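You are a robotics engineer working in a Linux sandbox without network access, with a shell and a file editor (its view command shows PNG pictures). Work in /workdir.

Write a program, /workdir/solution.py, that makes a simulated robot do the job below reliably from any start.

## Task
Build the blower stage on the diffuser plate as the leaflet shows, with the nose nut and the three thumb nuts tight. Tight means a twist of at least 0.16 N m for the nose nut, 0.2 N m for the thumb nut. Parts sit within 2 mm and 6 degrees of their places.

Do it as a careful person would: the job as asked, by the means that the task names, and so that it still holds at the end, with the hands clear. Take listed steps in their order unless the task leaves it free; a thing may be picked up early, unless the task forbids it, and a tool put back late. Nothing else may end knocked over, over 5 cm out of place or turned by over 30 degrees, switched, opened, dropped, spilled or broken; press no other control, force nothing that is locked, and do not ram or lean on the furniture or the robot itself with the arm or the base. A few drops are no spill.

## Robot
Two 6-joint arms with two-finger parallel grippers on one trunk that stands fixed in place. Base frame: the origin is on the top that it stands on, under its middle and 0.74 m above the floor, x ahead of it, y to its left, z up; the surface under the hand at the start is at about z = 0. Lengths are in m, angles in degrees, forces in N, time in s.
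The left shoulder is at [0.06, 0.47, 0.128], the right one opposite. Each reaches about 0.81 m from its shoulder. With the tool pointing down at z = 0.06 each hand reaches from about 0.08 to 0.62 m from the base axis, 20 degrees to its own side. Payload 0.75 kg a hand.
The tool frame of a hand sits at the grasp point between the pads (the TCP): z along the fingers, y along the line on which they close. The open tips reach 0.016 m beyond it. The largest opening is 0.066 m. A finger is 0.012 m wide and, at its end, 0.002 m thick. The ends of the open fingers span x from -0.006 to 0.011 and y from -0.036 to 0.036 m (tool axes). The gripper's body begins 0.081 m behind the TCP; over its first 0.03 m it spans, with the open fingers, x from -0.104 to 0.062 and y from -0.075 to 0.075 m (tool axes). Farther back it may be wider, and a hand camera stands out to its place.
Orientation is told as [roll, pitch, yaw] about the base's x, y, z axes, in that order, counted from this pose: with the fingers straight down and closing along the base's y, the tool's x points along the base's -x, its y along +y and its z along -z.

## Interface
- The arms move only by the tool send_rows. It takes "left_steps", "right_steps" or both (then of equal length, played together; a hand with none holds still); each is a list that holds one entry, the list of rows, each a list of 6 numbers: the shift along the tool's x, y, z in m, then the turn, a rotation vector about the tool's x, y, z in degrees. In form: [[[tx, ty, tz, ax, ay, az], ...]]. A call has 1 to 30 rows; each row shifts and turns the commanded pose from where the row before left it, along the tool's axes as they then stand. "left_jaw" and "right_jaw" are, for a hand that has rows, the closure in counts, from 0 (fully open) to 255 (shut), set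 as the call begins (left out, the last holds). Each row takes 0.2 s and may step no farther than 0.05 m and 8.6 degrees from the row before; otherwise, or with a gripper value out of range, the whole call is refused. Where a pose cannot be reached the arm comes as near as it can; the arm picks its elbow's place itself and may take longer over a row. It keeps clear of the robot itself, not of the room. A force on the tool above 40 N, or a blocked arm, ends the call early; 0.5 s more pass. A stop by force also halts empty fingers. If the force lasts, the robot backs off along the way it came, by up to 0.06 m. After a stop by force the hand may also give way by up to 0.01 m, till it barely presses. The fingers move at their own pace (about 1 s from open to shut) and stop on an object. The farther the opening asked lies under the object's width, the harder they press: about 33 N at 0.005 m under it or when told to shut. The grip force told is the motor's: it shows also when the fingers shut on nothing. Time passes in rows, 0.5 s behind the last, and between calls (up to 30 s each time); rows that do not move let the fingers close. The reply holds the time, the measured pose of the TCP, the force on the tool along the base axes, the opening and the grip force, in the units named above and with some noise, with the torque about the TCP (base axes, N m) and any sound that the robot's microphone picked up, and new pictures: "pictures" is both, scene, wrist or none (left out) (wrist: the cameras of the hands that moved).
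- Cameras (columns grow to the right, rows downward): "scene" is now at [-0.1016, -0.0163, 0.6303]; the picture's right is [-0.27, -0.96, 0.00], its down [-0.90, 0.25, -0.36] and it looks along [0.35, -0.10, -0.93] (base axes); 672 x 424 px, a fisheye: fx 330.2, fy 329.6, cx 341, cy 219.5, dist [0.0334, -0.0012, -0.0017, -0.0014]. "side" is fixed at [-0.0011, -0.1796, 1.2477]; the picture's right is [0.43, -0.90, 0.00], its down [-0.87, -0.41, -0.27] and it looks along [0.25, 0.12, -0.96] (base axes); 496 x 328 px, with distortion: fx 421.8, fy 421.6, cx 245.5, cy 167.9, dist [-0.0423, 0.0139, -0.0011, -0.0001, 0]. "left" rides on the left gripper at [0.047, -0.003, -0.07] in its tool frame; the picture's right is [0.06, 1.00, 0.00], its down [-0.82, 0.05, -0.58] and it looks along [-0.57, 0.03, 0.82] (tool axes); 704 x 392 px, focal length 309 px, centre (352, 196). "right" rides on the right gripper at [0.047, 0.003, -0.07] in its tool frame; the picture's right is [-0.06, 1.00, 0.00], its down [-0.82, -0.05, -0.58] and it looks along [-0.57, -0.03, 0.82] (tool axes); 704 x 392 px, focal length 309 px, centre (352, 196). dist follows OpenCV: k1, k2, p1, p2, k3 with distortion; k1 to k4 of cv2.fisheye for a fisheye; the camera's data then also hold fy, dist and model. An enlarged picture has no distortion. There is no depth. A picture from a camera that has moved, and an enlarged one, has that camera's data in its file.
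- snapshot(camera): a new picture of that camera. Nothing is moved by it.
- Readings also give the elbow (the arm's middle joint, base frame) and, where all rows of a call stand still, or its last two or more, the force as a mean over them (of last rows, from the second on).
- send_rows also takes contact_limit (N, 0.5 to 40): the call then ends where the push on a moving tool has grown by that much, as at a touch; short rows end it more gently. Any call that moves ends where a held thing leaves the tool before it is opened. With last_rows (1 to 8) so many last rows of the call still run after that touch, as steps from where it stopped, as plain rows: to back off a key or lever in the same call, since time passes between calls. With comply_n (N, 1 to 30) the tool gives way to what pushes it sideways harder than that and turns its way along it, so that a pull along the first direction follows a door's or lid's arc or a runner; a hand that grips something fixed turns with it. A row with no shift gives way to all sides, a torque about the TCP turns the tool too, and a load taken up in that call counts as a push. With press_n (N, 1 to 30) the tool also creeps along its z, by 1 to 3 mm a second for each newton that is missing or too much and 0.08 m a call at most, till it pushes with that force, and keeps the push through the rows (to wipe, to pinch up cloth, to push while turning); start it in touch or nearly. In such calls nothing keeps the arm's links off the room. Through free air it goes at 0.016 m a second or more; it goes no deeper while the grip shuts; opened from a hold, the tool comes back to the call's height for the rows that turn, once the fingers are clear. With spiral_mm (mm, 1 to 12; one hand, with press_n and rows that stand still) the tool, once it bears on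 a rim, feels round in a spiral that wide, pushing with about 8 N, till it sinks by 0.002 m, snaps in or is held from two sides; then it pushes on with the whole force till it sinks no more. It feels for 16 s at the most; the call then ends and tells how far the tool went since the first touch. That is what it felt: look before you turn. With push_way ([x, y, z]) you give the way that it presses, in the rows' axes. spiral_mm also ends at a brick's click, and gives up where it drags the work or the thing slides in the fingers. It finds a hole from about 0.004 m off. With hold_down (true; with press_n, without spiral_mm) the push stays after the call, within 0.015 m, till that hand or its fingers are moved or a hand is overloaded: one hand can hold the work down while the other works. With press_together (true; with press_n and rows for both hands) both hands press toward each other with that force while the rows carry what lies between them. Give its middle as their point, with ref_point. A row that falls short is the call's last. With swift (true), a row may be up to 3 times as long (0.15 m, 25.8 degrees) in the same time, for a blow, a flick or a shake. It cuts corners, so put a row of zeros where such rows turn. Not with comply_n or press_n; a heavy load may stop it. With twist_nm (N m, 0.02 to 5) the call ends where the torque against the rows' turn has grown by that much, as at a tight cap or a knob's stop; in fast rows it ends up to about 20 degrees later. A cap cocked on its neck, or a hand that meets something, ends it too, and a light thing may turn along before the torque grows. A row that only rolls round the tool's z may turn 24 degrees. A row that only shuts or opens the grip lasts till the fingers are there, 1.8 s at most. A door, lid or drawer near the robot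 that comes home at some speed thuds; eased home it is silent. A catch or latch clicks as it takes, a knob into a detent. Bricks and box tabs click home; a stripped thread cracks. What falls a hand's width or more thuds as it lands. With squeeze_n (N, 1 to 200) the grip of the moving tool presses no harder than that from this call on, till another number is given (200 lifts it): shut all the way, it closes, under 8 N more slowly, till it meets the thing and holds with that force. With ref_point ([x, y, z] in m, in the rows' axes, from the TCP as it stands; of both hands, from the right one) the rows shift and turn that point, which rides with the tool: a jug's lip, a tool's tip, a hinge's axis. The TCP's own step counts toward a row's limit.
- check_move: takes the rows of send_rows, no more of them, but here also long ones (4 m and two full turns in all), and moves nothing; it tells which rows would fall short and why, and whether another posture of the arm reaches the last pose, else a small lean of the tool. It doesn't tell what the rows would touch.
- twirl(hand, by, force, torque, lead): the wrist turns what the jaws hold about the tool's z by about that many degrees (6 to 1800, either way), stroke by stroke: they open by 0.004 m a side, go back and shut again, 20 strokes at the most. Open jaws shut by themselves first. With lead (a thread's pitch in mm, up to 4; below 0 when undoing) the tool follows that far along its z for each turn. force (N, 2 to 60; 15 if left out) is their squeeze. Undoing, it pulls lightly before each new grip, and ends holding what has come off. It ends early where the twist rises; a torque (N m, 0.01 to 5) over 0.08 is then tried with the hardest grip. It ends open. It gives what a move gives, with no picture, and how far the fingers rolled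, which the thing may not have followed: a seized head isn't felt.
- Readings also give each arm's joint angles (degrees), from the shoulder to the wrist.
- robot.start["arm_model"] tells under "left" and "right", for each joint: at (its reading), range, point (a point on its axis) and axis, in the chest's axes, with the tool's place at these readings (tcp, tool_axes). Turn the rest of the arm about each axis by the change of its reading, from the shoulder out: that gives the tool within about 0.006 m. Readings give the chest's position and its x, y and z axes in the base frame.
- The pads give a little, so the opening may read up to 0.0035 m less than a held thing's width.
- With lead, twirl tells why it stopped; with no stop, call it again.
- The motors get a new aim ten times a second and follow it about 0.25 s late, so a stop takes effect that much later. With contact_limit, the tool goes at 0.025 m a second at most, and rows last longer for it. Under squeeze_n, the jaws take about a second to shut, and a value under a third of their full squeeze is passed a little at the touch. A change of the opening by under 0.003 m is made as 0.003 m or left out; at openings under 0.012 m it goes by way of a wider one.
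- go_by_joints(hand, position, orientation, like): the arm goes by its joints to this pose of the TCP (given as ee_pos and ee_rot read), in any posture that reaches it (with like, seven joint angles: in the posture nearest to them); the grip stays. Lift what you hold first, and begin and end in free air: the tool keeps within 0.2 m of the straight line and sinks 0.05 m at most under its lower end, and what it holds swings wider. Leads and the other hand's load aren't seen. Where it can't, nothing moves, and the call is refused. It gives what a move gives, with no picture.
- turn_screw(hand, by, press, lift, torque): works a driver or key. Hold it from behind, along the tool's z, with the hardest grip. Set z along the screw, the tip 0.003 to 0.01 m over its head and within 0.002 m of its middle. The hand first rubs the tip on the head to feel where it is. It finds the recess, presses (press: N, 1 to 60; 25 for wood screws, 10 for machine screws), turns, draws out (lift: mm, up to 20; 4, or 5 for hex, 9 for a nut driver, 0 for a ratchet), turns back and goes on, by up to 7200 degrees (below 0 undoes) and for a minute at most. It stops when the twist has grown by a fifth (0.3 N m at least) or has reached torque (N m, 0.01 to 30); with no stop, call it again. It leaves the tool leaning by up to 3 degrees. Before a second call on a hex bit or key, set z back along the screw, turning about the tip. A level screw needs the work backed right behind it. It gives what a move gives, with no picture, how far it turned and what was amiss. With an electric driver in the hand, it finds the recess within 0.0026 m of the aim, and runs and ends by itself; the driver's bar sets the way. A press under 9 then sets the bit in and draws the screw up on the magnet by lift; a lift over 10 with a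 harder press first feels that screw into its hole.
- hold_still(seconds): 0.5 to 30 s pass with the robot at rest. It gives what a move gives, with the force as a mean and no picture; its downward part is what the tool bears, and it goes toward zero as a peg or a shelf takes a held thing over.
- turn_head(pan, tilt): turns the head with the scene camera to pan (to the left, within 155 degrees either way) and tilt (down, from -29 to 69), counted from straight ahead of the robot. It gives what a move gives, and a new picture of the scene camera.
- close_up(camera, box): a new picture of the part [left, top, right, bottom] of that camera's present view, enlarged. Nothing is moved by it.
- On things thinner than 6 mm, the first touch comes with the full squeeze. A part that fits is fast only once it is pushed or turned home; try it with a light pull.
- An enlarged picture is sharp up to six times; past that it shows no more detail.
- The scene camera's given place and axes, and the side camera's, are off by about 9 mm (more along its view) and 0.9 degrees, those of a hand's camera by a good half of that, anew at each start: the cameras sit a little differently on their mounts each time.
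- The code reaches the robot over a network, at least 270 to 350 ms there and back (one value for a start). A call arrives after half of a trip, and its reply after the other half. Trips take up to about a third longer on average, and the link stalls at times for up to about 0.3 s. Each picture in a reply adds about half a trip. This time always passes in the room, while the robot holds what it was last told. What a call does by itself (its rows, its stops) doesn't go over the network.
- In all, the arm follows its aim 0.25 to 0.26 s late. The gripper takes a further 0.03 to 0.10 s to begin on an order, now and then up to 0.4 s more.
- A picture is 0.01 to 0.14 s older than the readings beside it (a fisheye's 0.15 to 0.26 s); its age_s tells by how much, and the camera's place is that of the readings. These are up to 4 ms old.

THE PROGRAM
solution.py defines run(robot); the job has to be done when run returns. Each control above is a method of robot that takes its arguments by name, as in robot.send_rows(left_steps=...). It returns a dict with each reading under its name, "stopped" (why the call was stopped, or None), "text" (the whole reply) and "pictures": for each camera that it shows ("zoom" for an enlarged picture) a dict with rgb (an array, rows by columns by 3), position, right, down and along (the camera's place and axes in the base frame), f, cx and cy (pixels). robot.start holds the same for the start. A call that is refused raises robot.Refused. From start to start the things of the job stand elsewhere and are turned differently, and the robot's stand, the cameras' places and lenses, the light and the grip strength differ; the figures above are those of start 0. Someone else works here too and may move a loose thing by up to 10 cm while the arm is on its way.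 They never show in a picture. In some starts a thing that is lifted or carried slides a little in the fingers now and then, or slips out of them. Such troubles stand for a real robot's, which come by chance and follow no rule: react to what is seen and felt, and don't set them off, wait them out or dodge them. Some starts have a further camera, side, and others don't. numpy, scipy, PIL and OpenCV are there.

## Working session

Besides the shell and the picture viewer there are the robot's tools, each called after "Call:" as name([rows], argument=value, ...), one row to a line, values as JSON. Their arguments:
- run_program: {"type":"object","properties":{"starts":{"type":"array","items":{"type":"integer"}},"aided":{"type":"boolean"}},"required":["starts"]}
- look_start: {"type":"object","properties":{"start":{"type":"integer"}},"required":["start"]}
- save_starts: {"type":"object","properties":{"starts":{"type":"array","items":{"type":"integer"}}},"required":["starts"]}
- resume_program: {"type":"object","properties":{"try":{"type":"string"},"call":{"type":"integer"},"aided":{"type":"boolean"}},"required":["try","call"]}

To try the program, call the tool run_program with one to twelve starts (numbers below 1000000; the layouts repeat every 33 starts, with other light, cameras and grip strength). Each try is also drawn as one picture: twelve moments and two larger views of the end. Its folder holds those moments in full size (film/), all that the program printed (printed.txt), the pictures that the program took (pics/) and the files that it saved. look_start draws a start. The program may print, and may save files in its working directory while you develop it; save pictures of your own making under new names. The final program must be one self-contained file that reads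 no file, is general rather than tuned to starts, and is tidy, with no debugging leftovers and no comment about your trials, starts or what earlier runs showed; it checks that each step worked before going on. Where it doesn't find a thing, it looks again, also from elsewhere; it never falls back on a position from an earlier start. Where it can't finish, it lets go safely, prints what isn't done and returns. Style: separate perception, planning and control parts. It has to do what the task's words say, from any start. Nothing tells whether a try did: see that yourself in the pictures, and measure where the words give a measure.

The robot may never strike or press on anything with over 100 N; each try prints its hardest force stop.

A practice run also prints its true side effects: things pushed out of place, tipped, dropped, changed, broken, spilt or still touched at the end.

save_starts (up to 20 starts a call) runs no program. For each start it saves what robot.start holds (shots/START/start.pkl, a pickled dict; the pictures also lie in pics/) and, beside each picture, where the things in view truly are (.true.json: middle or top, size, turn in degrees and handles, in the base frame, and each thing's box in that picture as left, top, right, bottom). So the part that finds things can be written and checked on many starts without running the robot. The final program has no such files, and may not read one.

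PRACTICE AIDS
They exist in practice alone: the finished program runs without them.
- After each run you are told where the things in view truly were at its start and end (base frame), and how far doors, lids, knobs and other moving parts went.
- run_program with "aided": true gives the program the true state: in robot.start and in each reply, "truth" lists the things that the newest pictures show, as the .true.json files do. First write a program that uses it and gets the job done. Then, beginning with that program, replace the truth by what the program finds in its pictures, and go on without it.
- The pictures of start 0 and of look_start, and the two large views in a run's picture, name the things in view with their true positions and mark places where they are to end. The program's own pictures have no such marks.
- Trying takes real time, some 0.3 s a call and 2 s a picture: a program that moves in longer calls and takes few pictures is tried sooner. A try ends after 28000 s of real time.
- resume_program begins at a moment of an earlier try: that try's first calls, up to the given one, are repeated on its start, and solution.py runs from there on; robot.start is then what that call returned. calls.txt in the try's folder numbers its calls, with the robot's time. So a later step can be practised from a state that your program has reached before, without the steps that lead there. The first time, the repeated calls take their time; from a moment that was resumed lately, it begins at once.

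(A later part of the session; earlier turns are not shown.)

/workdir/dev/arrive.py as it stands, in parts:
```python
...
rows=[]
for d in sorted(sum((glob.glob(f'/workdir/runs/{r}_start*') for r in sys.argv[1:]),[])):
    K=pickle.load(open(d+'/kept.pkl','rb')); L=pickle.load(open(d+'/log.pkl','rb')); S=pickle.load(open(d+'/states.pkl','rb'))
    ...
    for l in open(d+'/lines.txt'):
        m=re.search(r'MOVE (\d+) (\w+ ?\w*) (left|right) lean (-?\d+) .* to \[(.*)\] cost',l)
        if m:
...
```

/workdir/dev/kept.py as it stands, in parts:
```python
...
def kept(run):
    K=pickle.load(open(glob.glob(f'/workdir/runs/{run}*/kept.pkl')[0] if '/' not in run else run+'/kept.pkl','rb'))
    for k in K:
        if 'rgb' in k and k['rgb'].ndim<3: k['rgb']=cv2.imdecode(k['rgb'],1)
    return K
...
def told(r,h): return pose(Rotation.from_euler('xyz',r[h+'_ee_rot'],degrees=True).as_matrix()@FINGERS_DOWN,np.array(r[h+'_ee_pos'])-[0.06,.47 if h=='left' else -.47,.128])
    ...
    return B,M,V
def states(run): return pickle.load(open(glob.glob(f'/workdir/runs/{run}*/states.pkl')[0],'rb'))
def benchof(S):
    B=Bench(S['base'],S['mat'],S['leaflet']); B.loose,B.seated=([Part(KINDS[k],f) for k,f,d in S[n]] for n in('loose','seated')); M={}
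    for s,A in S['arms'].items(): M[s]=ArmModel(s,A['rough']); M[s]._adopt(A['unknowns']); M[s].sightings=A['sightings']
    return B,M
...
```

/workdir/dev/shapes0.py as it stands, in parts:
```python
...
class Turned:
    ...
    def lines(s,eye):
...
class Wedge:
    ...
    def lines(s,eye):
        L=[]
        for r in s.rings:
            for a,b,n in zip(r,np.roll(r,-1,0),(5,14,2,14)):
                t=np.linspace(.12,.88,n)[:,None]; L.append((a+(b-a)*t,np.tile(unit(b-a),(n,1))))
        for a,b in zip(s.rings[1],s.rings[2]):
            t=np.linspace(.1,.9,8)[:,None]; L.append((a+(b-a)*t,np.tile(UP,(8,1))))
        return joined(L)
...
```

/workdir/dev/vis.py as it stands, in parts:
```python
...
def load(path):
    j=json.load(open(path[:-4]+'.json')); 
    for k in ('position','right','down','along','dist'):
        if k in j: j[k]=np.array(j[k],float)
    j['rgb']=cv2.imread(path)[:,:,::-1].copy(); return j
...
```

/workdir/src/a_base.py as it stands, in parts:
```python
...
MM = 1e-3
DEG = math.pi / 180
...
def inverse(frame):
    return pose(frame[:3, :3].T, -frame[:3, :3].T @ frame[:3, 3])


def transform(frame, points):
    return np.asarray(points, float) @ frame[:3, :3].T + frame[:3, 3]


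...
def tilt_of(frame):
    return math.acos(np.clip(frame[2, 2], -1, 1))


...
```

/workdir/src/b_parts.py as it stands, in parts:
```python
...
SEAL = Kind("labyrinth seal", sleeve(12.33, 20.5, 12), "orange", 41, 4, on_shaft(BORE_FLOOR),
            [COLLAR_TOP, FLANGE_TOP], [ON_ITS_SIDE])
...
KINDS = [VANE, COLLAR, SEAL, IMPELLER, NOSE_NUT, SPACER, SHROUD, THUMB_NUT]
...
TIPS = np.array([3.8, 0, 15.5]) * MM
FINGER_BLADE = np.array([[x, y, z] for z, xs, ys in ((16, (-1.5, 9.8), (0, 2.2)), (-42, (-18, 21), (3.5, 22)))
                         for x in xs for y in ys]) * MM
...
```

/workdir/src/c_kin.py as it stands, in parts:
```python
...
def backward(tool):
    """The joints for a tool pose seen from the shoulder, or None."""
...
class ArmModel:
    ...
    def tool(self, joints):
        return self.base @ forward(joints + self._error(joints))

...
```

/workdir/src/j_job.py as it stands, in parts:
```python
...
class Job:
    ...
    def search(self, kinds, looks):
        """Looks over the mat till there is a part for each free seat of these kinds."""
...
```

```bash
cd /workdir; for s in 13 21 23 9; do echo == $s; grep TRIAL runs/037_start$s/lines.txt | sed -E 's/^ *[0-9]+ #//; s/TRIAL //; s/ +/ /g; s/\[ /[/g; s/ \]/]/g' | cut -c1-125 ; done; grep -h "built" runs/037_start23/lines.txt | head -3 | cut -c100-500
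```

```text
== 13
108 seal spiral el 60 1.6 -3.2 -3.2 true -3.7 tilt 0.6 swing [0.1 -0.4] [0.8 -1.6] [0.5 0.2] 7 
117 seal star el 59 0.4 -0.1 -0.1 true 0.1 tilt 0.6 swing [0.3 0.4] [-0.3 -0.7] [-0.1 -0.7] 7 
133 seal built el 60 0.2 -6.3 -6.3 true -3.4 tilt 0.2 swing [-1. 0.] [-0.8 -0.] [1.1 -0.1] 18 ["left joints allow a turn abou
144 seal spiral el 60 1.0 -3.3 -3.3 true -3.7 tilt 0.6 swing [1.9 -0.5] [0.4 0.8] [0.3 0.1] 7 
154 seal star el 59 0.3 -4.0 -4.0 true -3.4 tilt 0.3 swing [-0.4 0.2] [1.3 -0.4] [0.3 -0.3] 7 
167 seal built el 59 0.3 -2.8 -4.4 true -3.5 tilt 0.5 swing [-0.5 0.4] [-0.3 -0.7] [0.4 -0.5] 15 ["left joints allow a turn a
176 seal spiral el 59 0.6 -3.5 -3.5 true -3.3 tilt 0.1 swing [-0.2 0.3] [-0.7 -0.5] [0.9 -0.3] 7 
185 seal direct el 59 -3.2 -3.2 -3.2 true -3.3 tilt 0.4 swing [-0.3 0.3] [0.4 0.2] [0.4 0.2] 0 
202 seal built el 58 0.3 -3.2 -3.3 true -3.3 tilt 0.7 swing [0.1 -0.4] [1. 0.1] [1.2 -0.1] 8 ["left joints allow a turn about
212 seal spiral el 57 -2.5 -2.5 -2.5 true -3.0 tilt 1.0 swing [1.1 -0.5] [0.2 0.2] [0.4 -0.1] 7 
220 seal star el 57 0.3 0.1 0.1 true 0.1 tilt 1.0 swing [1.2 -0.2] [-0.9 -0.6] [0.6 -1.6] 7 
240 seal built el 56 0.4 -0.1 -2.7 true -2.2 tilt 2.1 swing [2.1 -1.6] [0. 0.7] [0.5 -0.2] 11 ["left joints allow a turn abou
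254 seal spiral el 50 0.5 -1.7 -1.7 true -1.5 tilt 0.5 swing [1.1 -0.6] [-1.1 0.4] [0.7 -0.1] 7 
264 seal star el 46 0.1 -1.3 -1.3 true -1.0 tilt 2.6 swing [-2.1 1.1] [1.3 -1.2] [0.5 -0.8] 7 
276 seal built el 49 0.1 -1.7 -1.6 true -0.6 tilt 0.7 swing [0.6 -0.7] [0.1 -0.7] [0.7 0.1] 18 ["left joints allow a turn abo
== 21
95 seal spiral el 45 0.2 -3.8 -3.9 true -3.5 tilt 0.2 swing [-0.7 1.] [0.3 -1.] [0.2 -0.4] 7 
104 seal star el 44 0.4 -4.0 -4.1 true -3.6 tilt 0.3 swing [-0.4 0.4] [0.7 -1.1] [0.2 -0.2] 7 
115 seal built el 39 0.5 1.8 -1.1 true 0.5 tilt 0.6 swing [-0.7 0.8] [-0.7 -0.5] [0.2 -1.4] 14 ["left joints allow a turn abo
124 seal direct el 38 -3.5 -3.5 -3.6 true -3.6 tilt 0.4 swing [-1.1 1.] [0.2 -0.2] [0.3 -0.4] 0 
136 seal direct el 35 -3.4 -3.4 -3.5 true -3.1 tilt 1.0 swing [0.2 -0.1] [0.2 0.3] [0.3 -0.] 0 
155 seal built el 18 0.4 -0.6 -3.0 true -1.1 tilt 7.1 swing [3.2 -2.2] [-0.3 0.8] [0.5 -0.4] 17 ["left joints allow a turn ab
167 seal spiral el 45 -2.4 -2.4 -2.5 true -2.5 tilt 0.2 swing [-0.6 0.3] [-0.1 0.2] [-0. 0.] 7 
176 seal star el 45 0.5 -2.5 -2.7 true -2.0 tilt 4.9 swing [4.8 -2.1] [0.9 -0.2] [0.2 -0.8] 7 
186 seal built el 53 0.3 0.5 -1.6 true -1.5 tilt 1.8 swing [0.9 -0.5] [0.9 -0.5] [-0.2 0.1] 15 ["left joints allow a turn abo
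194 seal spiral el 52 0.3 -1.7 -1.7 true -1.7 tilt 1.3 swing [-0.7 0.5] [0.7 -0.1] [-0.1 -0.1] 7 
203 seal star el 52 0.4 -1.4 -1.4 true -1.3 tilt 1.5 swing [-0. -0.3] [0.6 -1.8] [-0. -0.4] 7 
213 seal built el 51 -1.5 -0.6 -1.5 true -1.5 tilt 1.9 swing [-0.1 0.] [-0.3 0.5] [-0.1 0.] 18 ["left joints allow a turn abo
225 seal spiral el 50 0.8 -1.5 -1.5 true -1.4 tilt 0.4 swing [-2.1 1.] [-0.4 -0.7] [0. 0.6] 7 
234 seal star el 50 0.6 -1.5 -1.6 true -1.7 tilt 1.7 swing [1. -0.6] [1.1 -0.8] [0.4 0.] 7 
244 seal built el 48 -1.5 0.1 0.2 true 0.6 tilt 0.6 swing [-2. 1.] [0.5 -0.2] [1.8 1.1] 18 ["left joints allow a turn about t
464 eeve spiral el 61 0.6 -7.2 -7.2 true -6.2 tilt 1.8 swing [-0.1 1.8] [1.9 -0.8] [0.2 -0.4] 7 
474 eeve direct el 59 -5.6 -5.6 -5.6 true -6.1 tilt 1.5 swing [0.1 0.5] [-0.6 -0.] [-0.6 -0.] 0 
484 eeve built el 63 2.0 -21.7 -21.7 true -23.5 tilt 0.6 swing [0.3 -2.9] [-1.1 0.3] [-0.9 -1.8] 10 ["right joints allow a tu
493 eeve direct el 60 -3.0 -3.0 -7.8 true -7.9 tilt 1.0 swing [-0.3 -0.3] [-0.3 -0.7] [-0.4 -1.] 0 
503 eeve star el 58 0.8 -7.1 -7.1 true -5.9 tilt 4.0 swing [0. 2.3] [1.8 1.] [0.2 -0.] 7 
513 eeve built el 69 1.9 -37.3 -37.3 true -38.8 tilt 2.5 swing [0.2 -2.6] [-1. -0.4] [-0.7 -1.] 8 ["right joints allow a turn
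549 eeve direct el 79 -4.6 -4.6 -6.4 true -6.4 tilt 0.5 swing [-0. 0.1] [-0.4 0.8] [-0.3 0.9] 0 
559 eeve star el 77 1.5 -6.2 -6.2 true -6.6 tilt 2.0 swing [0. 0.6] [1.4 -1.3] [-0. -0.] 7 
570 eeve built el 80 1.1 -23.1 -23.1 true -23.3 tilt 1.5 swing [0.6 -0.8] [2. 0.6] [-0.3 1.] 10 ["left joints allow a turn ab
580 eeve spiral el 77 0.7 -6.5 -6.5 true -6.4 tilt 1.1 swing [-0. 0.] [-0.8 -2.5] [-0.5 -0.2] 7 
590 eeve star el 76 1.0 -6.5 -6.5 true -6.5 tilt 1.9 swing [0.1 0.2] [1.8 -1.9] [-0.3 -0.4] 7 
599 eeve built el 79 0.8 -38.7 -38.7 true -39.7 tilt 5.2 swing [-0.3 2.6] [0.5 1.7] [0.3 0.6] 9 ["left joints allow a turn ab
641 vane spiral el 76 1.5 1.2 1.2 true 1.4 tilt 1.1 swing [0.2 -0.2] [1.4 -0.7] [1.6 0.3] 7 
654 vane star el 73 3.8 3.9 3.8 true 2.4 tilt 0.8 swing [-0.6 -0.4] [1.6 -0.7] [3. 1.8] 7 
666 vane built el 73 2.2 -4.0 -4.0 true -4.8 tilt 4.6 swing [-3.9 0.] [1.8 0.8] [-0.9 1.1] 6 ["right joints allow a turn abou
678 vane direct el 72 -4.3 -4.3 -4.3 true -5.7 tilt 3.5 swing [-2.7 0.2] [-0.7 -0.3] [-0.6 -0.2] 0 
694 vane star el 71 0.9 -4.9 -4.8 true -3.7 tilt 2.4 swing [2.1 -0.3] [1.8 0.2] [-0.1 -0.2] 7 
705 vane direct el 70 -3.9 -3.9 -3.7 true -3.5 tilt 3.2 swing [2.5 -0.3] [-1.5 0.4] [-1.4 0.6] 0 
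== 23
101 seal spiral el 50 0.8 -3.4 -3.5 true -3.5 tilt 0.4 swing [-0.4 0.2] [-0.2 -1.1] [0. -0.3] 7 
109 seal star el 50 0.2 -3.8 -3.8 true -3.4 tilt 0.3 swing [0.2 -0.2] [0.8 -1.1] [0.3 -0.5] 7 
119 seal built el 52 0.3 -4.4 -5.2 true -3.5 tilt 0.4 swing [1.2 -1.2] [-0.5 -0.4] [-0. -0.5] 14 ["left joints allow a turn a
131 seal spiral el 52 0.2 -4.1 -4.1 true -3.5 tilt 0.3 swing [0.7 -0.4] [0.6 0.2] [0.4 -0.2] 7 
140 seal star el 52 -2.2 -3.7 -3.7 true -3.4 tilt 0.5 swing [0.4 -0.5] [0.2 0.2] [0.4 -0.5] 7 
151 seal direct el 52 -3.1 -3.1 -3.4 true -3.3 tilt 0.4 swing [0.3 -0.1] [-0.1 0.4] [-0.1 0.3] 0 
160 seal direct el 52 -3.4 -3.4 -3.5 true -3.4 tilt 0.3 swing [0.2 -0.3] [-0.1 0.2] [-0.1 -0.1] 0 
170 seal star el 52 0.4 0.2 0.2 true 0.5 tilt 1.3 swing [1.8 -0.6] [0.4 0.2] [0.8 -1.3] 7 
182 seal built el 52 0.5 -4.0 -4.4 true -3.5 tilt 0.4 swing [-0.8 0.6] [1.2 -0.7] [-0.3 0.1] 10 ["left joints allow a turn ab
199 seal spiral el 52 0.5 -3.9 -3.9 true -3.2 tilt 0.5 swing [0.4 0.1] [1. -0.5] [-0.3 -0.5] 7 
207 seal direct el 52 -3.5 -3.5 -3.5 true -3.4 tilt 0.2 swing [0.1 -0.] [-0.3 -0.] [-0.2 -0.2] 0 
219 seal built el 52 0.1 -3.3 -4.7 true -3.3 tilt 0.7 swing [1.6 -0.7] [-0. 0.2] [0.5 -0.9] 13 ["left joints allow a turn abo
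238 seal spiral el 51 -0.0 -4.6 -4.8 true -3.2 tilt 0.6 swing [0.3 -0.] [-0.6 -0.8] [0.1 -0.1] 7 
252 seal star el 51 0.5 -0.3 -0.3 true 0.3 tilt 3.1 swing [4. -2.2] [1.2 -1.1] [1.3 -1.9] 7 
264 seal built el 60 0.3 -2.5 -4.1 true -3.6 tilt 0.2 swing [0.7 -0.6] [0.6 -0.2] [0.3 0.1] 9 ["left joints allow a turn abou
293 eeve spiral el 63 1.9 -7.3 -7.3 true -8.3 tilt 0.1 swing [0.5 -1.3] [2.3 -0.5] [0.3 0.] 7 
303 eeve star el 61 1.0 -3.4 -5.6 true -5.3 tilt 1.2 swing [-0.1 -0.2] [-0.7 2.4] [-0.2 -0.5] 7 
313 eeve built el 64 0.8 -23.0 -23.0 true -23.1 tilt 0.7 swing [0.3 -0.7] [-1.3 0.9] [-0.2 -0.4] 9 ["right joints allow a tur
323 eeve spiral el 60 0.5 -7.7 -7.7 true -6.1 tilt 3.3 swing [-1. 1.7] [0.1 -0.4] [-0.1 -0.] 7 
333 eeve star el 59 2.6 2.5 2.5 true 3.0 tilt 3.6 swing [-0.4 0.6] [2.1 1.] [1.3 1.] 7 
346 eeve built el 71 2.9 -36.8 -36.8 true -38.9 tilt 3.5 swing [1.4 -2.5] [-1.5 -0.] [-1. -1.2] 13 ["right joints allow a tur
388 eeve spiral el 56 0.8 -7.3 -7.3 true -6.7 tilt 0.5 swing [0. -0.4] [-0.4 1.3] [0.1 0.4] 7 
404 eeve star el 56 0.5 -8.9 -8.9 true -8.6 tilt 1.0 swing [-0.2 -0.5] [1.3 -0.9] [0.4 -0.3] 7 
419 eeve direct el 55 -4.6 -4.6 -7.4 true -7.6 tilt 1.2 swing [-0.3 0.] [1.2 0.2] [1. 0.6] 0 
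428 eeve spiral el 53 0.9 -8.4 -8.4 true -7.8 tilt 2.1 swing [-0.1 -0.3] [-0.7 -1.2] [0.6 -0.5] 7 
438 eeve direct el 52 -5.1 -5.1 -5.1 true -5.0 tilt 2.0 swing [-0.2 -0.4] [0.5 -0.5] [0.5 -0.5] 0 
447 eeve built el 56 0.7 -23.1 -23.1 true -23.0 tilt 1.5 swing [-0. -0.1] [0.3 2.2] [0.6 -0.3] 9 ["right joints allow a turn 
480 vane spiral el 42 0.0 -5.7 -5.7 true -8.4 tilt 3.3 swing [-3.8 0.6] [1.2 -1.] [-0.3 -0.6] 7 
492 vane star el 42 0.1 -6.0 -6.0 true -8.6 tilt 3.2 swing [-3.7 0.3] [1.7 -2.2] [0.1 -0.3] 7 
509 vane built el 43 -0.2 -0.6 -0.8 true 0.4 tilt 4.2 swing [3.5 -0.] [1.4 0.9] [10.2 8.2] 12 ["left joints allow a turn abou
517 vane spiral el 49 0.2 -5.8 -5.8 true -8.2 tilt 4.7 swing [-5.1 0.8] [-1. -2.7] [-0.2 0.1] 7 
533 vane star el 48 0.2 -5.7 -5.7 true -7.6 tilt 4.0 swing [-4.7 0.9] [1.4 -0.1] [0.2 -0.1] 7 
544 vane built el 49 0.2 -5.7 -5.7 true -7.8 tilt 7.4 swing [-7.6 0.3] [-1.8 -1.3] [-0.7 0.6] 7 ["left joints allow a turn ab
== 9
101 seal spiral el 43 0.4 -4.4 -4.5 true -3.1 tilt 0.1 swing [-0.5 0.7] [0.1 -1.] [0.1 -0.4] 7 
109 seal star el 43 -0.2 -5.5 -5.5 true -3.4 tilt 0.1 swing [0.5 -0.6] [0.5 -1.6] [0.1 0.1] 7 
122 seal built el 41 0.3 -3.9 -4.1 true -1.7 tilt 2.9 swing [-2.5 1.4] [-1.2 -0.4] [0.2 -0.1] 13 ["left joints allow a turn a
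134 seal spiral el 31 -1.1 -2.0 -2.0 true -0.0 tilt 2.3 swing [0. -1.9] [-0.1 -1.3] [0.4 -0.2] 7 
145 seal star el 35 1.1 0.9 0.8 true 0.5 tilt 0.9 swing [-0.5 0.3] [0.4 0.1] [1. -1.6] 7 
156 seal built el 30 0.6 0.4 0.4 true 0.5 tilt 0.9 swing [-0.7 1.5] [-0.5 0.7] [0.2 -1.5] 18 ["left joints allow a turn about
164 seal spiral el 29 0.6 0.6 0.7 true 0.8 tilt 0.8 swing [-0.5 0.4] [-1.3 0.4] [0.1 -0.2] 7 
171 seal star el 30 0.4 0.5 0.5 true 0.6 tilt 1.2 swing [0.2 -0.] [0.2 0.4] [1.2 -1.6] 7 
182 seal built el 28 0.8 0.8 0.7 true 0.9 tilt 1.7 swing [-0.8 0.9] [1. -0.4] [1.5 0.4] 19 ["left joints allow a turn about t
192 seal spiral el 22 0.3 0.3 0.4 true 0.6 tilt 11.9 swing [11.2 -5.5] [0.8 -0.3] [0.7 -0.4] 7 
206 seal star el 57 2.4 2.3 2.3 true 2.4 tilt 1.5 swing [-0.8 0.6] [-1.2 -1.] [-0.3 -1.4] 7 
215 seal built el 55 2.3 2.6 2.4 true 2.4 tilt 0.4 swing [-0. -0.] [0.2 0.3] [1.6 -0.6] 18 ["left joints allow a turn about t
230 seal spiral el 54 2.5 2.4 2.4 true 2.4 tilt 0.1 swing [-0. -0.] [-0.7 -0.1] [-0.3 -1.7] 7 
239 seal star el 54 2.6 2.4 2.4 true 2.4 tilt 0.4 swing [-0.1 0.] [1.2 -0.8] [0.8 -1.2] 7 
247 seal built el 53 2.3 2.3 2.3 true 2.3 tilt 1.5 swing [-2.1 1.2] [0.1 -1.3] [0.3 -0.2] 18 ["left joints allow a turn about
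420 eeve spiral el 78 0.8 -6.9 -6.9 true -7.0 tilt 0.8 swing [-0.1 0.2] [1.9 -1.5] [0.2 -0.2] 7 
429 eeve star el 77 0.5 -4.9 -7.1 true -7.0 tilt 1.9 swing [-0.3 -0.4] [-1.5 1.7] [-0.1 -0.5] 7 
442 eeve built el 79 2.1 -22.1 -22.1 true -21.7 tilt 4.0 swing [-0.2 -0.3] [-1.7 0.4] [-0.8 -2.8] 11 ["right joints allow a t
451 eeve direct el 77 -5.3 -5.3 -5.3 true -5.3 tilt 1.1 swing [0.1 -0.] [-0.7 -1.5] [-0.7 -1.5] 0 
460 eeve star el 75 2.0 1.9 1.8 true 2.4 tilt 4.0 swing [-1.2 0.1] [2.3 1.4] [1.6 1.] 7 
467 eeve direct el 75 -6.2 -6.2 -6.2 true -6.3 tilt 2.9 swing [-0. -0.1] [-0.6 -0.6] [-0.6 -0.6] 0 
499 eeve spiral el 62 0.3 -6.5 -6.5 true -6.7 tilt 0.1 swing [0.1 0.3] [0. 1.1] [0.2 0.2] 7 
508 eeve star el 60 0.7 -7.2 -7.2 true -7.1 tilt 1.4 swing [0.4 -0.3] [1.2 -1.3] [0.5 0.2] 7 
518 eeve built el 65 2.0 -22.5 -22.5 true -23.4 tilt 0.7 swing [-0.7 0.9] [1.7 0.2] [-0.5 1.8] 12 ["left joints allow a turn 
526 eeve spiral el 62 0.8 -7.3 -7.3 true -7.0 tilt 0.9 swing [-0. -0.1] [-0.5 -1.9] [-0. -0.5] 7 
534 eeve star el 61 0.4 -7.4 -7.4 true -7.3 tilt 2.0 swing [0.1 -0.1] [0.8 -1.5] [-0. -0.5] 7 
543 eeve direct el 60 -6.6 -6.6 -6.6 true -6.5 tilt 2.6 swing [-0.1 0.3] [-0.3 0.9] [-0.3 0.9] 0 
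584 vane spiral el 89 -0.1 -5.6 -5.6 true -8.3 tilt 4.9 swing [4.3 0.6] [1.9 -0.8] [0.2 -0.4] 7 
596 vane direct el 89 -4.9 -4.9 -5.8 true -5.8 tilt 0.6 swing [0.1 0.1] [0.4 -1.3] [0.4 -1.1] 0 
606 vane built el 90 0.1 -6.4 -6.4 true -5.6 tilt 0.4 swing [-0.1 0.1] [2.2 0.3] [0.5 -1.3] 8 ["right joints allow a turn abo
622 vane direct el 89 -3.5 -3.5 -5.2 true -5.2 tilt 1.0 swing [-0.3 -0.] [-0.1 -1.7] [0.2 -1.4] 0 
630 vane star el 88 0.2 -0.0 -0.0 true 0.2 tilt 0.4 swing [-0.4 -0.1] [2.5 0.5] [1.7 1.5] 7 
641 vane built el 88 0.6 0.3 0.1 true 0.4 tilt 1.8 swing [0.7 -0.3] [-1.3 0.2] [5.2 -7.9] 11 ["right joints allow a turn abou
-0.  -0.5] 14 ["left joints allow a turn about the tool's z of: [180.0, -160.0]", 'the left tool went since the first touch: [0.0, 0.0006, -0.0053]', 'stopped in row 3 (left hand): it sank and bears again, or is held from two sides; the commanded pose is now the measured one']
-0.3  0.1] 10 ["left joints allow a turn about the tool's z of: [180.0, -160.0]", 'the left tool went since the first touch: [-0.0014, 0.0014, -0.0045]', 'stopped in row 3 (left hand): it sank and bears again, or is held from two sides; the commanded pose is now the measured one']
 0.5 -0.9] 13 ["left joints allow a turn about the tool's z of: [180.0, -160.0]", 'the left tool went since the first touch: [0.0003, -0.0002, -0.0047]', 'stopped in row 3 (left hand): it sank and bears again, or is held from two sides; the commanded pose is now the measured one']
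```

```bash
cd /workdir && cat > /tmp/h.py <<'EOF'
exec(open('/workdir/dev/kept.py').read())
for run in ('037_start21','037_start9','037_start13','036_start54','032_start42','036_start53'):
    K=pickle.load(open(f'/workdir/runs/{run}/kept.pkl','rb')); out=[]
    for k in K:
        for tag,kind,f,sh in k.get('fits',[]):
            if tag=='held' and KINDS[kind] is SEAL:
                tips=transform(inverse(f)@k['tool'],np.vstack([(FINGER_BLADE[:4]+[0,.02,0])*[1,s,1] for s in(-1,1)]))
                out.append(f"{k['call']}:{tips[:,2].min()/MM:.1f}/{180-tilt_of(k['tool'])/DEG:.0f}")
    print(run,' '.join(out[:36:(2 if len(out)>20 else 1)]))
EOF
python3 /tmp/h.py; grep -A8 "did not go in" runs/037_start13/lines.txt | cut -c1-150 | head -9; sed -n '370,373p' runs/037_start13/calls.txt | cut -c1-250; python3 - <<'EOF'
import pickle
L=pickle.load(open('/workdir/runs/037_start13/log.pkl','rb'))
for i in range(366,373):
    n,k,r=L[i]; print(i,n,r.get('left_ee_pos'),r.get('left_ee_rot'),[l[:300] for l in r['text'].split('\n') if 'reach' in l])
EOF
```

```text
037_start21 80:2.5/1 97:2.1/1 106:1.4/1 117:-0.3/3 126:-0.5/3 138:-0.5/4 157:-1.9/7 169:-1.9/1 178:-2.9/1 188:-3.2/3 196:-3.1/3 205:-3.1/2 215:-3.1/2 227:-3.0/2 236:-3.0/1 246:-3.1/0 269:-3.1/1 292:-4.0/1
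037_start9 83:2.0/13 103:1.5/12 111:-0.3/12 124:-2.4/11 136:-5.2/7 147:-4.9/9 158:-4.7/7 166:-4.7/7 173:-4.6/7 184:-4.6/7 194:-6.7/6 208:-6.7/19 217:-6.7/18 232:-6.8/17 241:-6.7/17 249:-6.6/16 267:-6.4/17 288:-6.7/16
037_start13 88:2.8/2 110:3.0/1 119:2.3/0 135:-0.8/1 146:-0.5/1 156:-0.9/1 169:-2.1/1 178:-2.4/1 187:-2.4/1 204:-2.9/1 214:-2.3/1 222:-2.9/1 242:-3.6/2 256:-3.9/5 266:-3.9/7 278:-5.0/6 291:-4.9/5 309:-5.6/6
036_start54 371:4.0/1 382:3.9/1 391:3.1/1
032_start42 295:2.9/14 312:0.9/13 319:0.4/12 327:0.3/13 333:0.5/13 339:-0.9/14 348:-1.4/15 354:-1.4/16 365:-1.4/16 382:-1.5/17 387:-1.5/16 407:3.3/9
036_start53 335:2.8/8 348:1.8/8 355:1.2/8 364:1.2/8 371:1.2/8 380:0.8/8
   596 #366 TROUBLE the labyrinth seal did not go in
   610 #372 TROUBLE the left arm was stopped: it fell short
   617 #377 TROUBLE the left arm was stopped: it fell short
   624 #382 TROUBLE the left arm was stopped: it fell short
   632 #387 TROUBLE the left arm was stopped: it fell short
   641 #394 TROUBLE the left arm was stopped: it fell short
   641 #394 Traceback (most recent call last):
  File "solution.py", line 2320, in run
    main(JOB)
370 607.7 s send_rows
371 609.0 s hold_still
372 610.0 s go_by_joints
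373 611.0 s send_rows
366 close_up None None []
367 send_rows [0.3141, -0.0025, 0.061] [-1.5, 5.8, -62.2] []
368 send_rows [0.3142, -0.0031, 0.0856] [-1.5, 5.5, -62.2] []
369 send_rows [0.0993, -0.0001, 0.0788] [0.1, -7.5, 57.6] []
370 send_rows [0.0996, -0.0013, 0.0311] [-0.1, -7.3, 57.6] ["left hand out of reach, approached as far as the arm can: row 2 (row 2: the arm would meet the robot's body; short by 0.006 m and 0.0 degrees)"]
371 hold_still [0.1005, -0.0006, 0.0287] [-0.2, -7.6, 58.1] []
372 go_by_joints [0.1006, -0.0001, 0.0286] [-0.1, -7.7, 58.1] []
```

```bash
cd /workdir
cat > dev/slips.py <<'EOF'
exec(open('/workdir/dev/kept.py').read())
import re,collections
SH=collections.defaultdict(list)
for d in sorted(sum((glob.glob(f'/workdir/runs/{r}_start*') for r in sys.argv[1:]),[])):
    L=S=None; ls=open(d+'/lines.txt').read().split('\n')
    for n,l in enumerate(ls):
        m=re.search(r'MOVE (\d+) (\w+ ?\w*) (left|right)',l)
        if m: cur=m
        if (m:=re.search(r'seated (?:True |False )?([\d.]+) \[(.*)\]',l)) and '032' not in d: SH[cur.group(2)].append((float(m.group(1)),round(float(np.linalg.norm(np.array(m.group(2).split(),float)[:3])),1),d[-2:]))
        if 'held thing left' in l:
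            L=L or pickle.load(open(d+'/log.pkl','rb')); S=S or pickle.load(open(d+'/states.pkl','rb')); c=int(re.search(r'#(\d+)',l).group(1)); h=cur.group(3); M=benchof(S[int(cur.group(1))][1])[1][h]
            c=max(i for i in range(c+1) if 'held thing' in str(L[i][2].get('stopped'))); P=lambda i:(transform(M.tool(backward(told(L[i][2],h))),TIPS)/MM).round()
            b=max(i for i in range(c) if h+'_ee_pos' in L[i][2])
            nxt=[x for x in ls[n:] if 'MOVE' in x or ' id ' in x][:1]
            print(d[-11:],cur.group(2),'row',re.search(r'row (\d+)',l).group(1),'of',len(L[c][1][h+'_steps'][0]),'from',P(b),'at',P(c),'|',re.sub(r'^ *\d+ #\d+ +','',nxt[0])[:60] if nxt else '')
for k,v in SH.items(): print(k,len(v),sorted(v)[:6],'max off',sorted(x[1] for x in v)[-4:])
EOF
python3 dev/slips.py 032 036 037
```

```text
032_start33 diffuser vane row 4 of 26 from [-190.  -94.   31.] at [-190.  -95.   81.] | id brass 4.4 [-188. -101.] ('diffuser vane', 0) v 84
032_start33 diffuser vane row 5 of 30 from [-186.  -99.   32.] at [-184.  -97.  120.] | id brass 4.0 [-178.  -83.] ('diffuser vane', 90) v 87
032_start38 labyrinth seal row 4 of 19 from [ 65. 189.  30.] at [ 67. 187. 133.] | id orange 4.3 [ 47. 183.] ('labyrinth seal', 0) v 105
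032_start40 diffuser vane row 4 of 19 from [-126.  392.   35.] at [-123.  380.   76.] | id brass 4.3 [-104.  356.] ('diffuser vane', 90) v 74
036_start46 diffuser vane row 4 of 17 from [ 70. 275.  34.] at [ 70. 255.  93.] | id brass 4.2 [ 56. 243.] None v 40
036_start46 diffuser vane row 1 of 20 from [-166.  -58.   34.] at [-166.  -58.   40.] | id brass 4.1 [-151.  -49.] ('diffuser vane', 90) v 56
036_start46 diffuser vane row 5 of 30 from [ -5. 161.  34.] at [ -5. 158. 122.] | id brass 4.0 [ 15. 192.] ('diffuser vane', 90) v 97
036_start46 inlet shroud row 6 of 26 from [ 160. -405.   48.] at [ 161. -404.  168.] | id blue 0.8 [ 151. -398.] ('inlet shroud', 0) v 143
036_start47 diffuser vane row 21 of 30 from [ 92. 393.  33.] at [ 90. 258. 121.] | id brass 5.1 [118. 202.] ('diffuser vane', 0) v 54
036_start48 thumb nut row 11 of 16 from [-191. -128.   30.] at [-77. -81. 119.] | MOVE 24 thumb nut right lean 0 spin 90 w 26 from [  83. -149
036_start49 impeller row 2 of 2 from [111. 327.  38.] at [112. 327.  63.] | id grey 3.4 [115. 328.] ('impeller', 0) v 86
036_start54 nose nut row 15 of 16 from [-0. -2. 97.] at [ 19.   7. 100.] | MOVE 22 spacer sleeve right lean 0 spin 0 w 16 from [-144.  
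036_start55 diffuser vane row 2 of 2 from [149. -25.   7.] at [150. -26.  34.] | id brass 5.0 [151. -27.] ('diffuser vane', 0) v 73
037_start21 labyrinth seal row 1 of 20 from [165.  43.  27.] at [166.  42.  32.] | id orange 4.1 [163.  47.] ('labyrinth seal', 0) v 85
diffuser vane 111 [(0.51, 0.6, '54'), (0.53, 0.2, '47'), (0.58, 0.2, '52'), (0.6, 0.4, '50'), (0.62, 0.1, '51'), (0.62, 0.2, '50')] max off [0.8, 0.9, 0.9, 0.9]
shaft collar 16 [(0.32, 1.1, '13'), (0.35, 0.4, '50'), (0.53, 0.4, 't9'), (0.56, 0.4, '48'), (0.56, 0.4, '52'), (0.62, 0.7, '49')] max off [0.6, 0.7, 0.7, 1.1]
labyrinth seal 17 [(0.0, 2.5, '54'), (0.0, 2.7, '54'), (0.37, 2.3, '54'), (0.53, 0.4, '52'), (0.56, 0.8, '48'), (0.6, 0.3, '23')] max off [0.8, 2.3, 2.5, 2.7]
impeller 12 [(0.47, 0.3, '52'), (0.47, 0.4, '49'), (0.49, 1.2, '50'), (0.5, 1.1, '54'), (0.53, 0.6, '47'), (0.61, 0.4, '51')] max off [0.7, 0.9, 1.1, 1.2]
nose nut 13 [(0.59, 0.7, '46'), (0.62, 0.4, '47'), (0.62, 0.6, '52'), (0.64, 0.5, '50'), (0.65, 0.7, '54'), (0.66, 0.8, '45')] max off [0.8, 0.8, 0.9, 0.9]
spacer sleeve 42 [(0.4, 0.6, '52'), (0.41, 0.6, '45'), (0.47, 0.4, '47'), (0.47, 0.7, '52'), (0.49, 0.7, '47'), (0.51, 0.5, 't9')] max off [0.8, 0.8, 0.8, 0.9]
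inlet shroud 12 [(0.51, 0.8, '51'), (0.55, 1.2, '55'), (0.65, 1.0, '47'), (0.66, 1.4, '54'), (0.69, 1.0, '49'), (0.69, 1.1, '52')] max off [1.0, 1.1, 1.2, 1.4]
thumb nut 35 [(0.09, 2.0, '46'), (0.53, 0.4, '47'), (0.55, 0.3, '49'), (0.56, 0.4, '54'), (0.57, 0.4, '52'), (0.61, 0.3, '52')] max off [0.5, 0.6, 0.6, 2.0]
```

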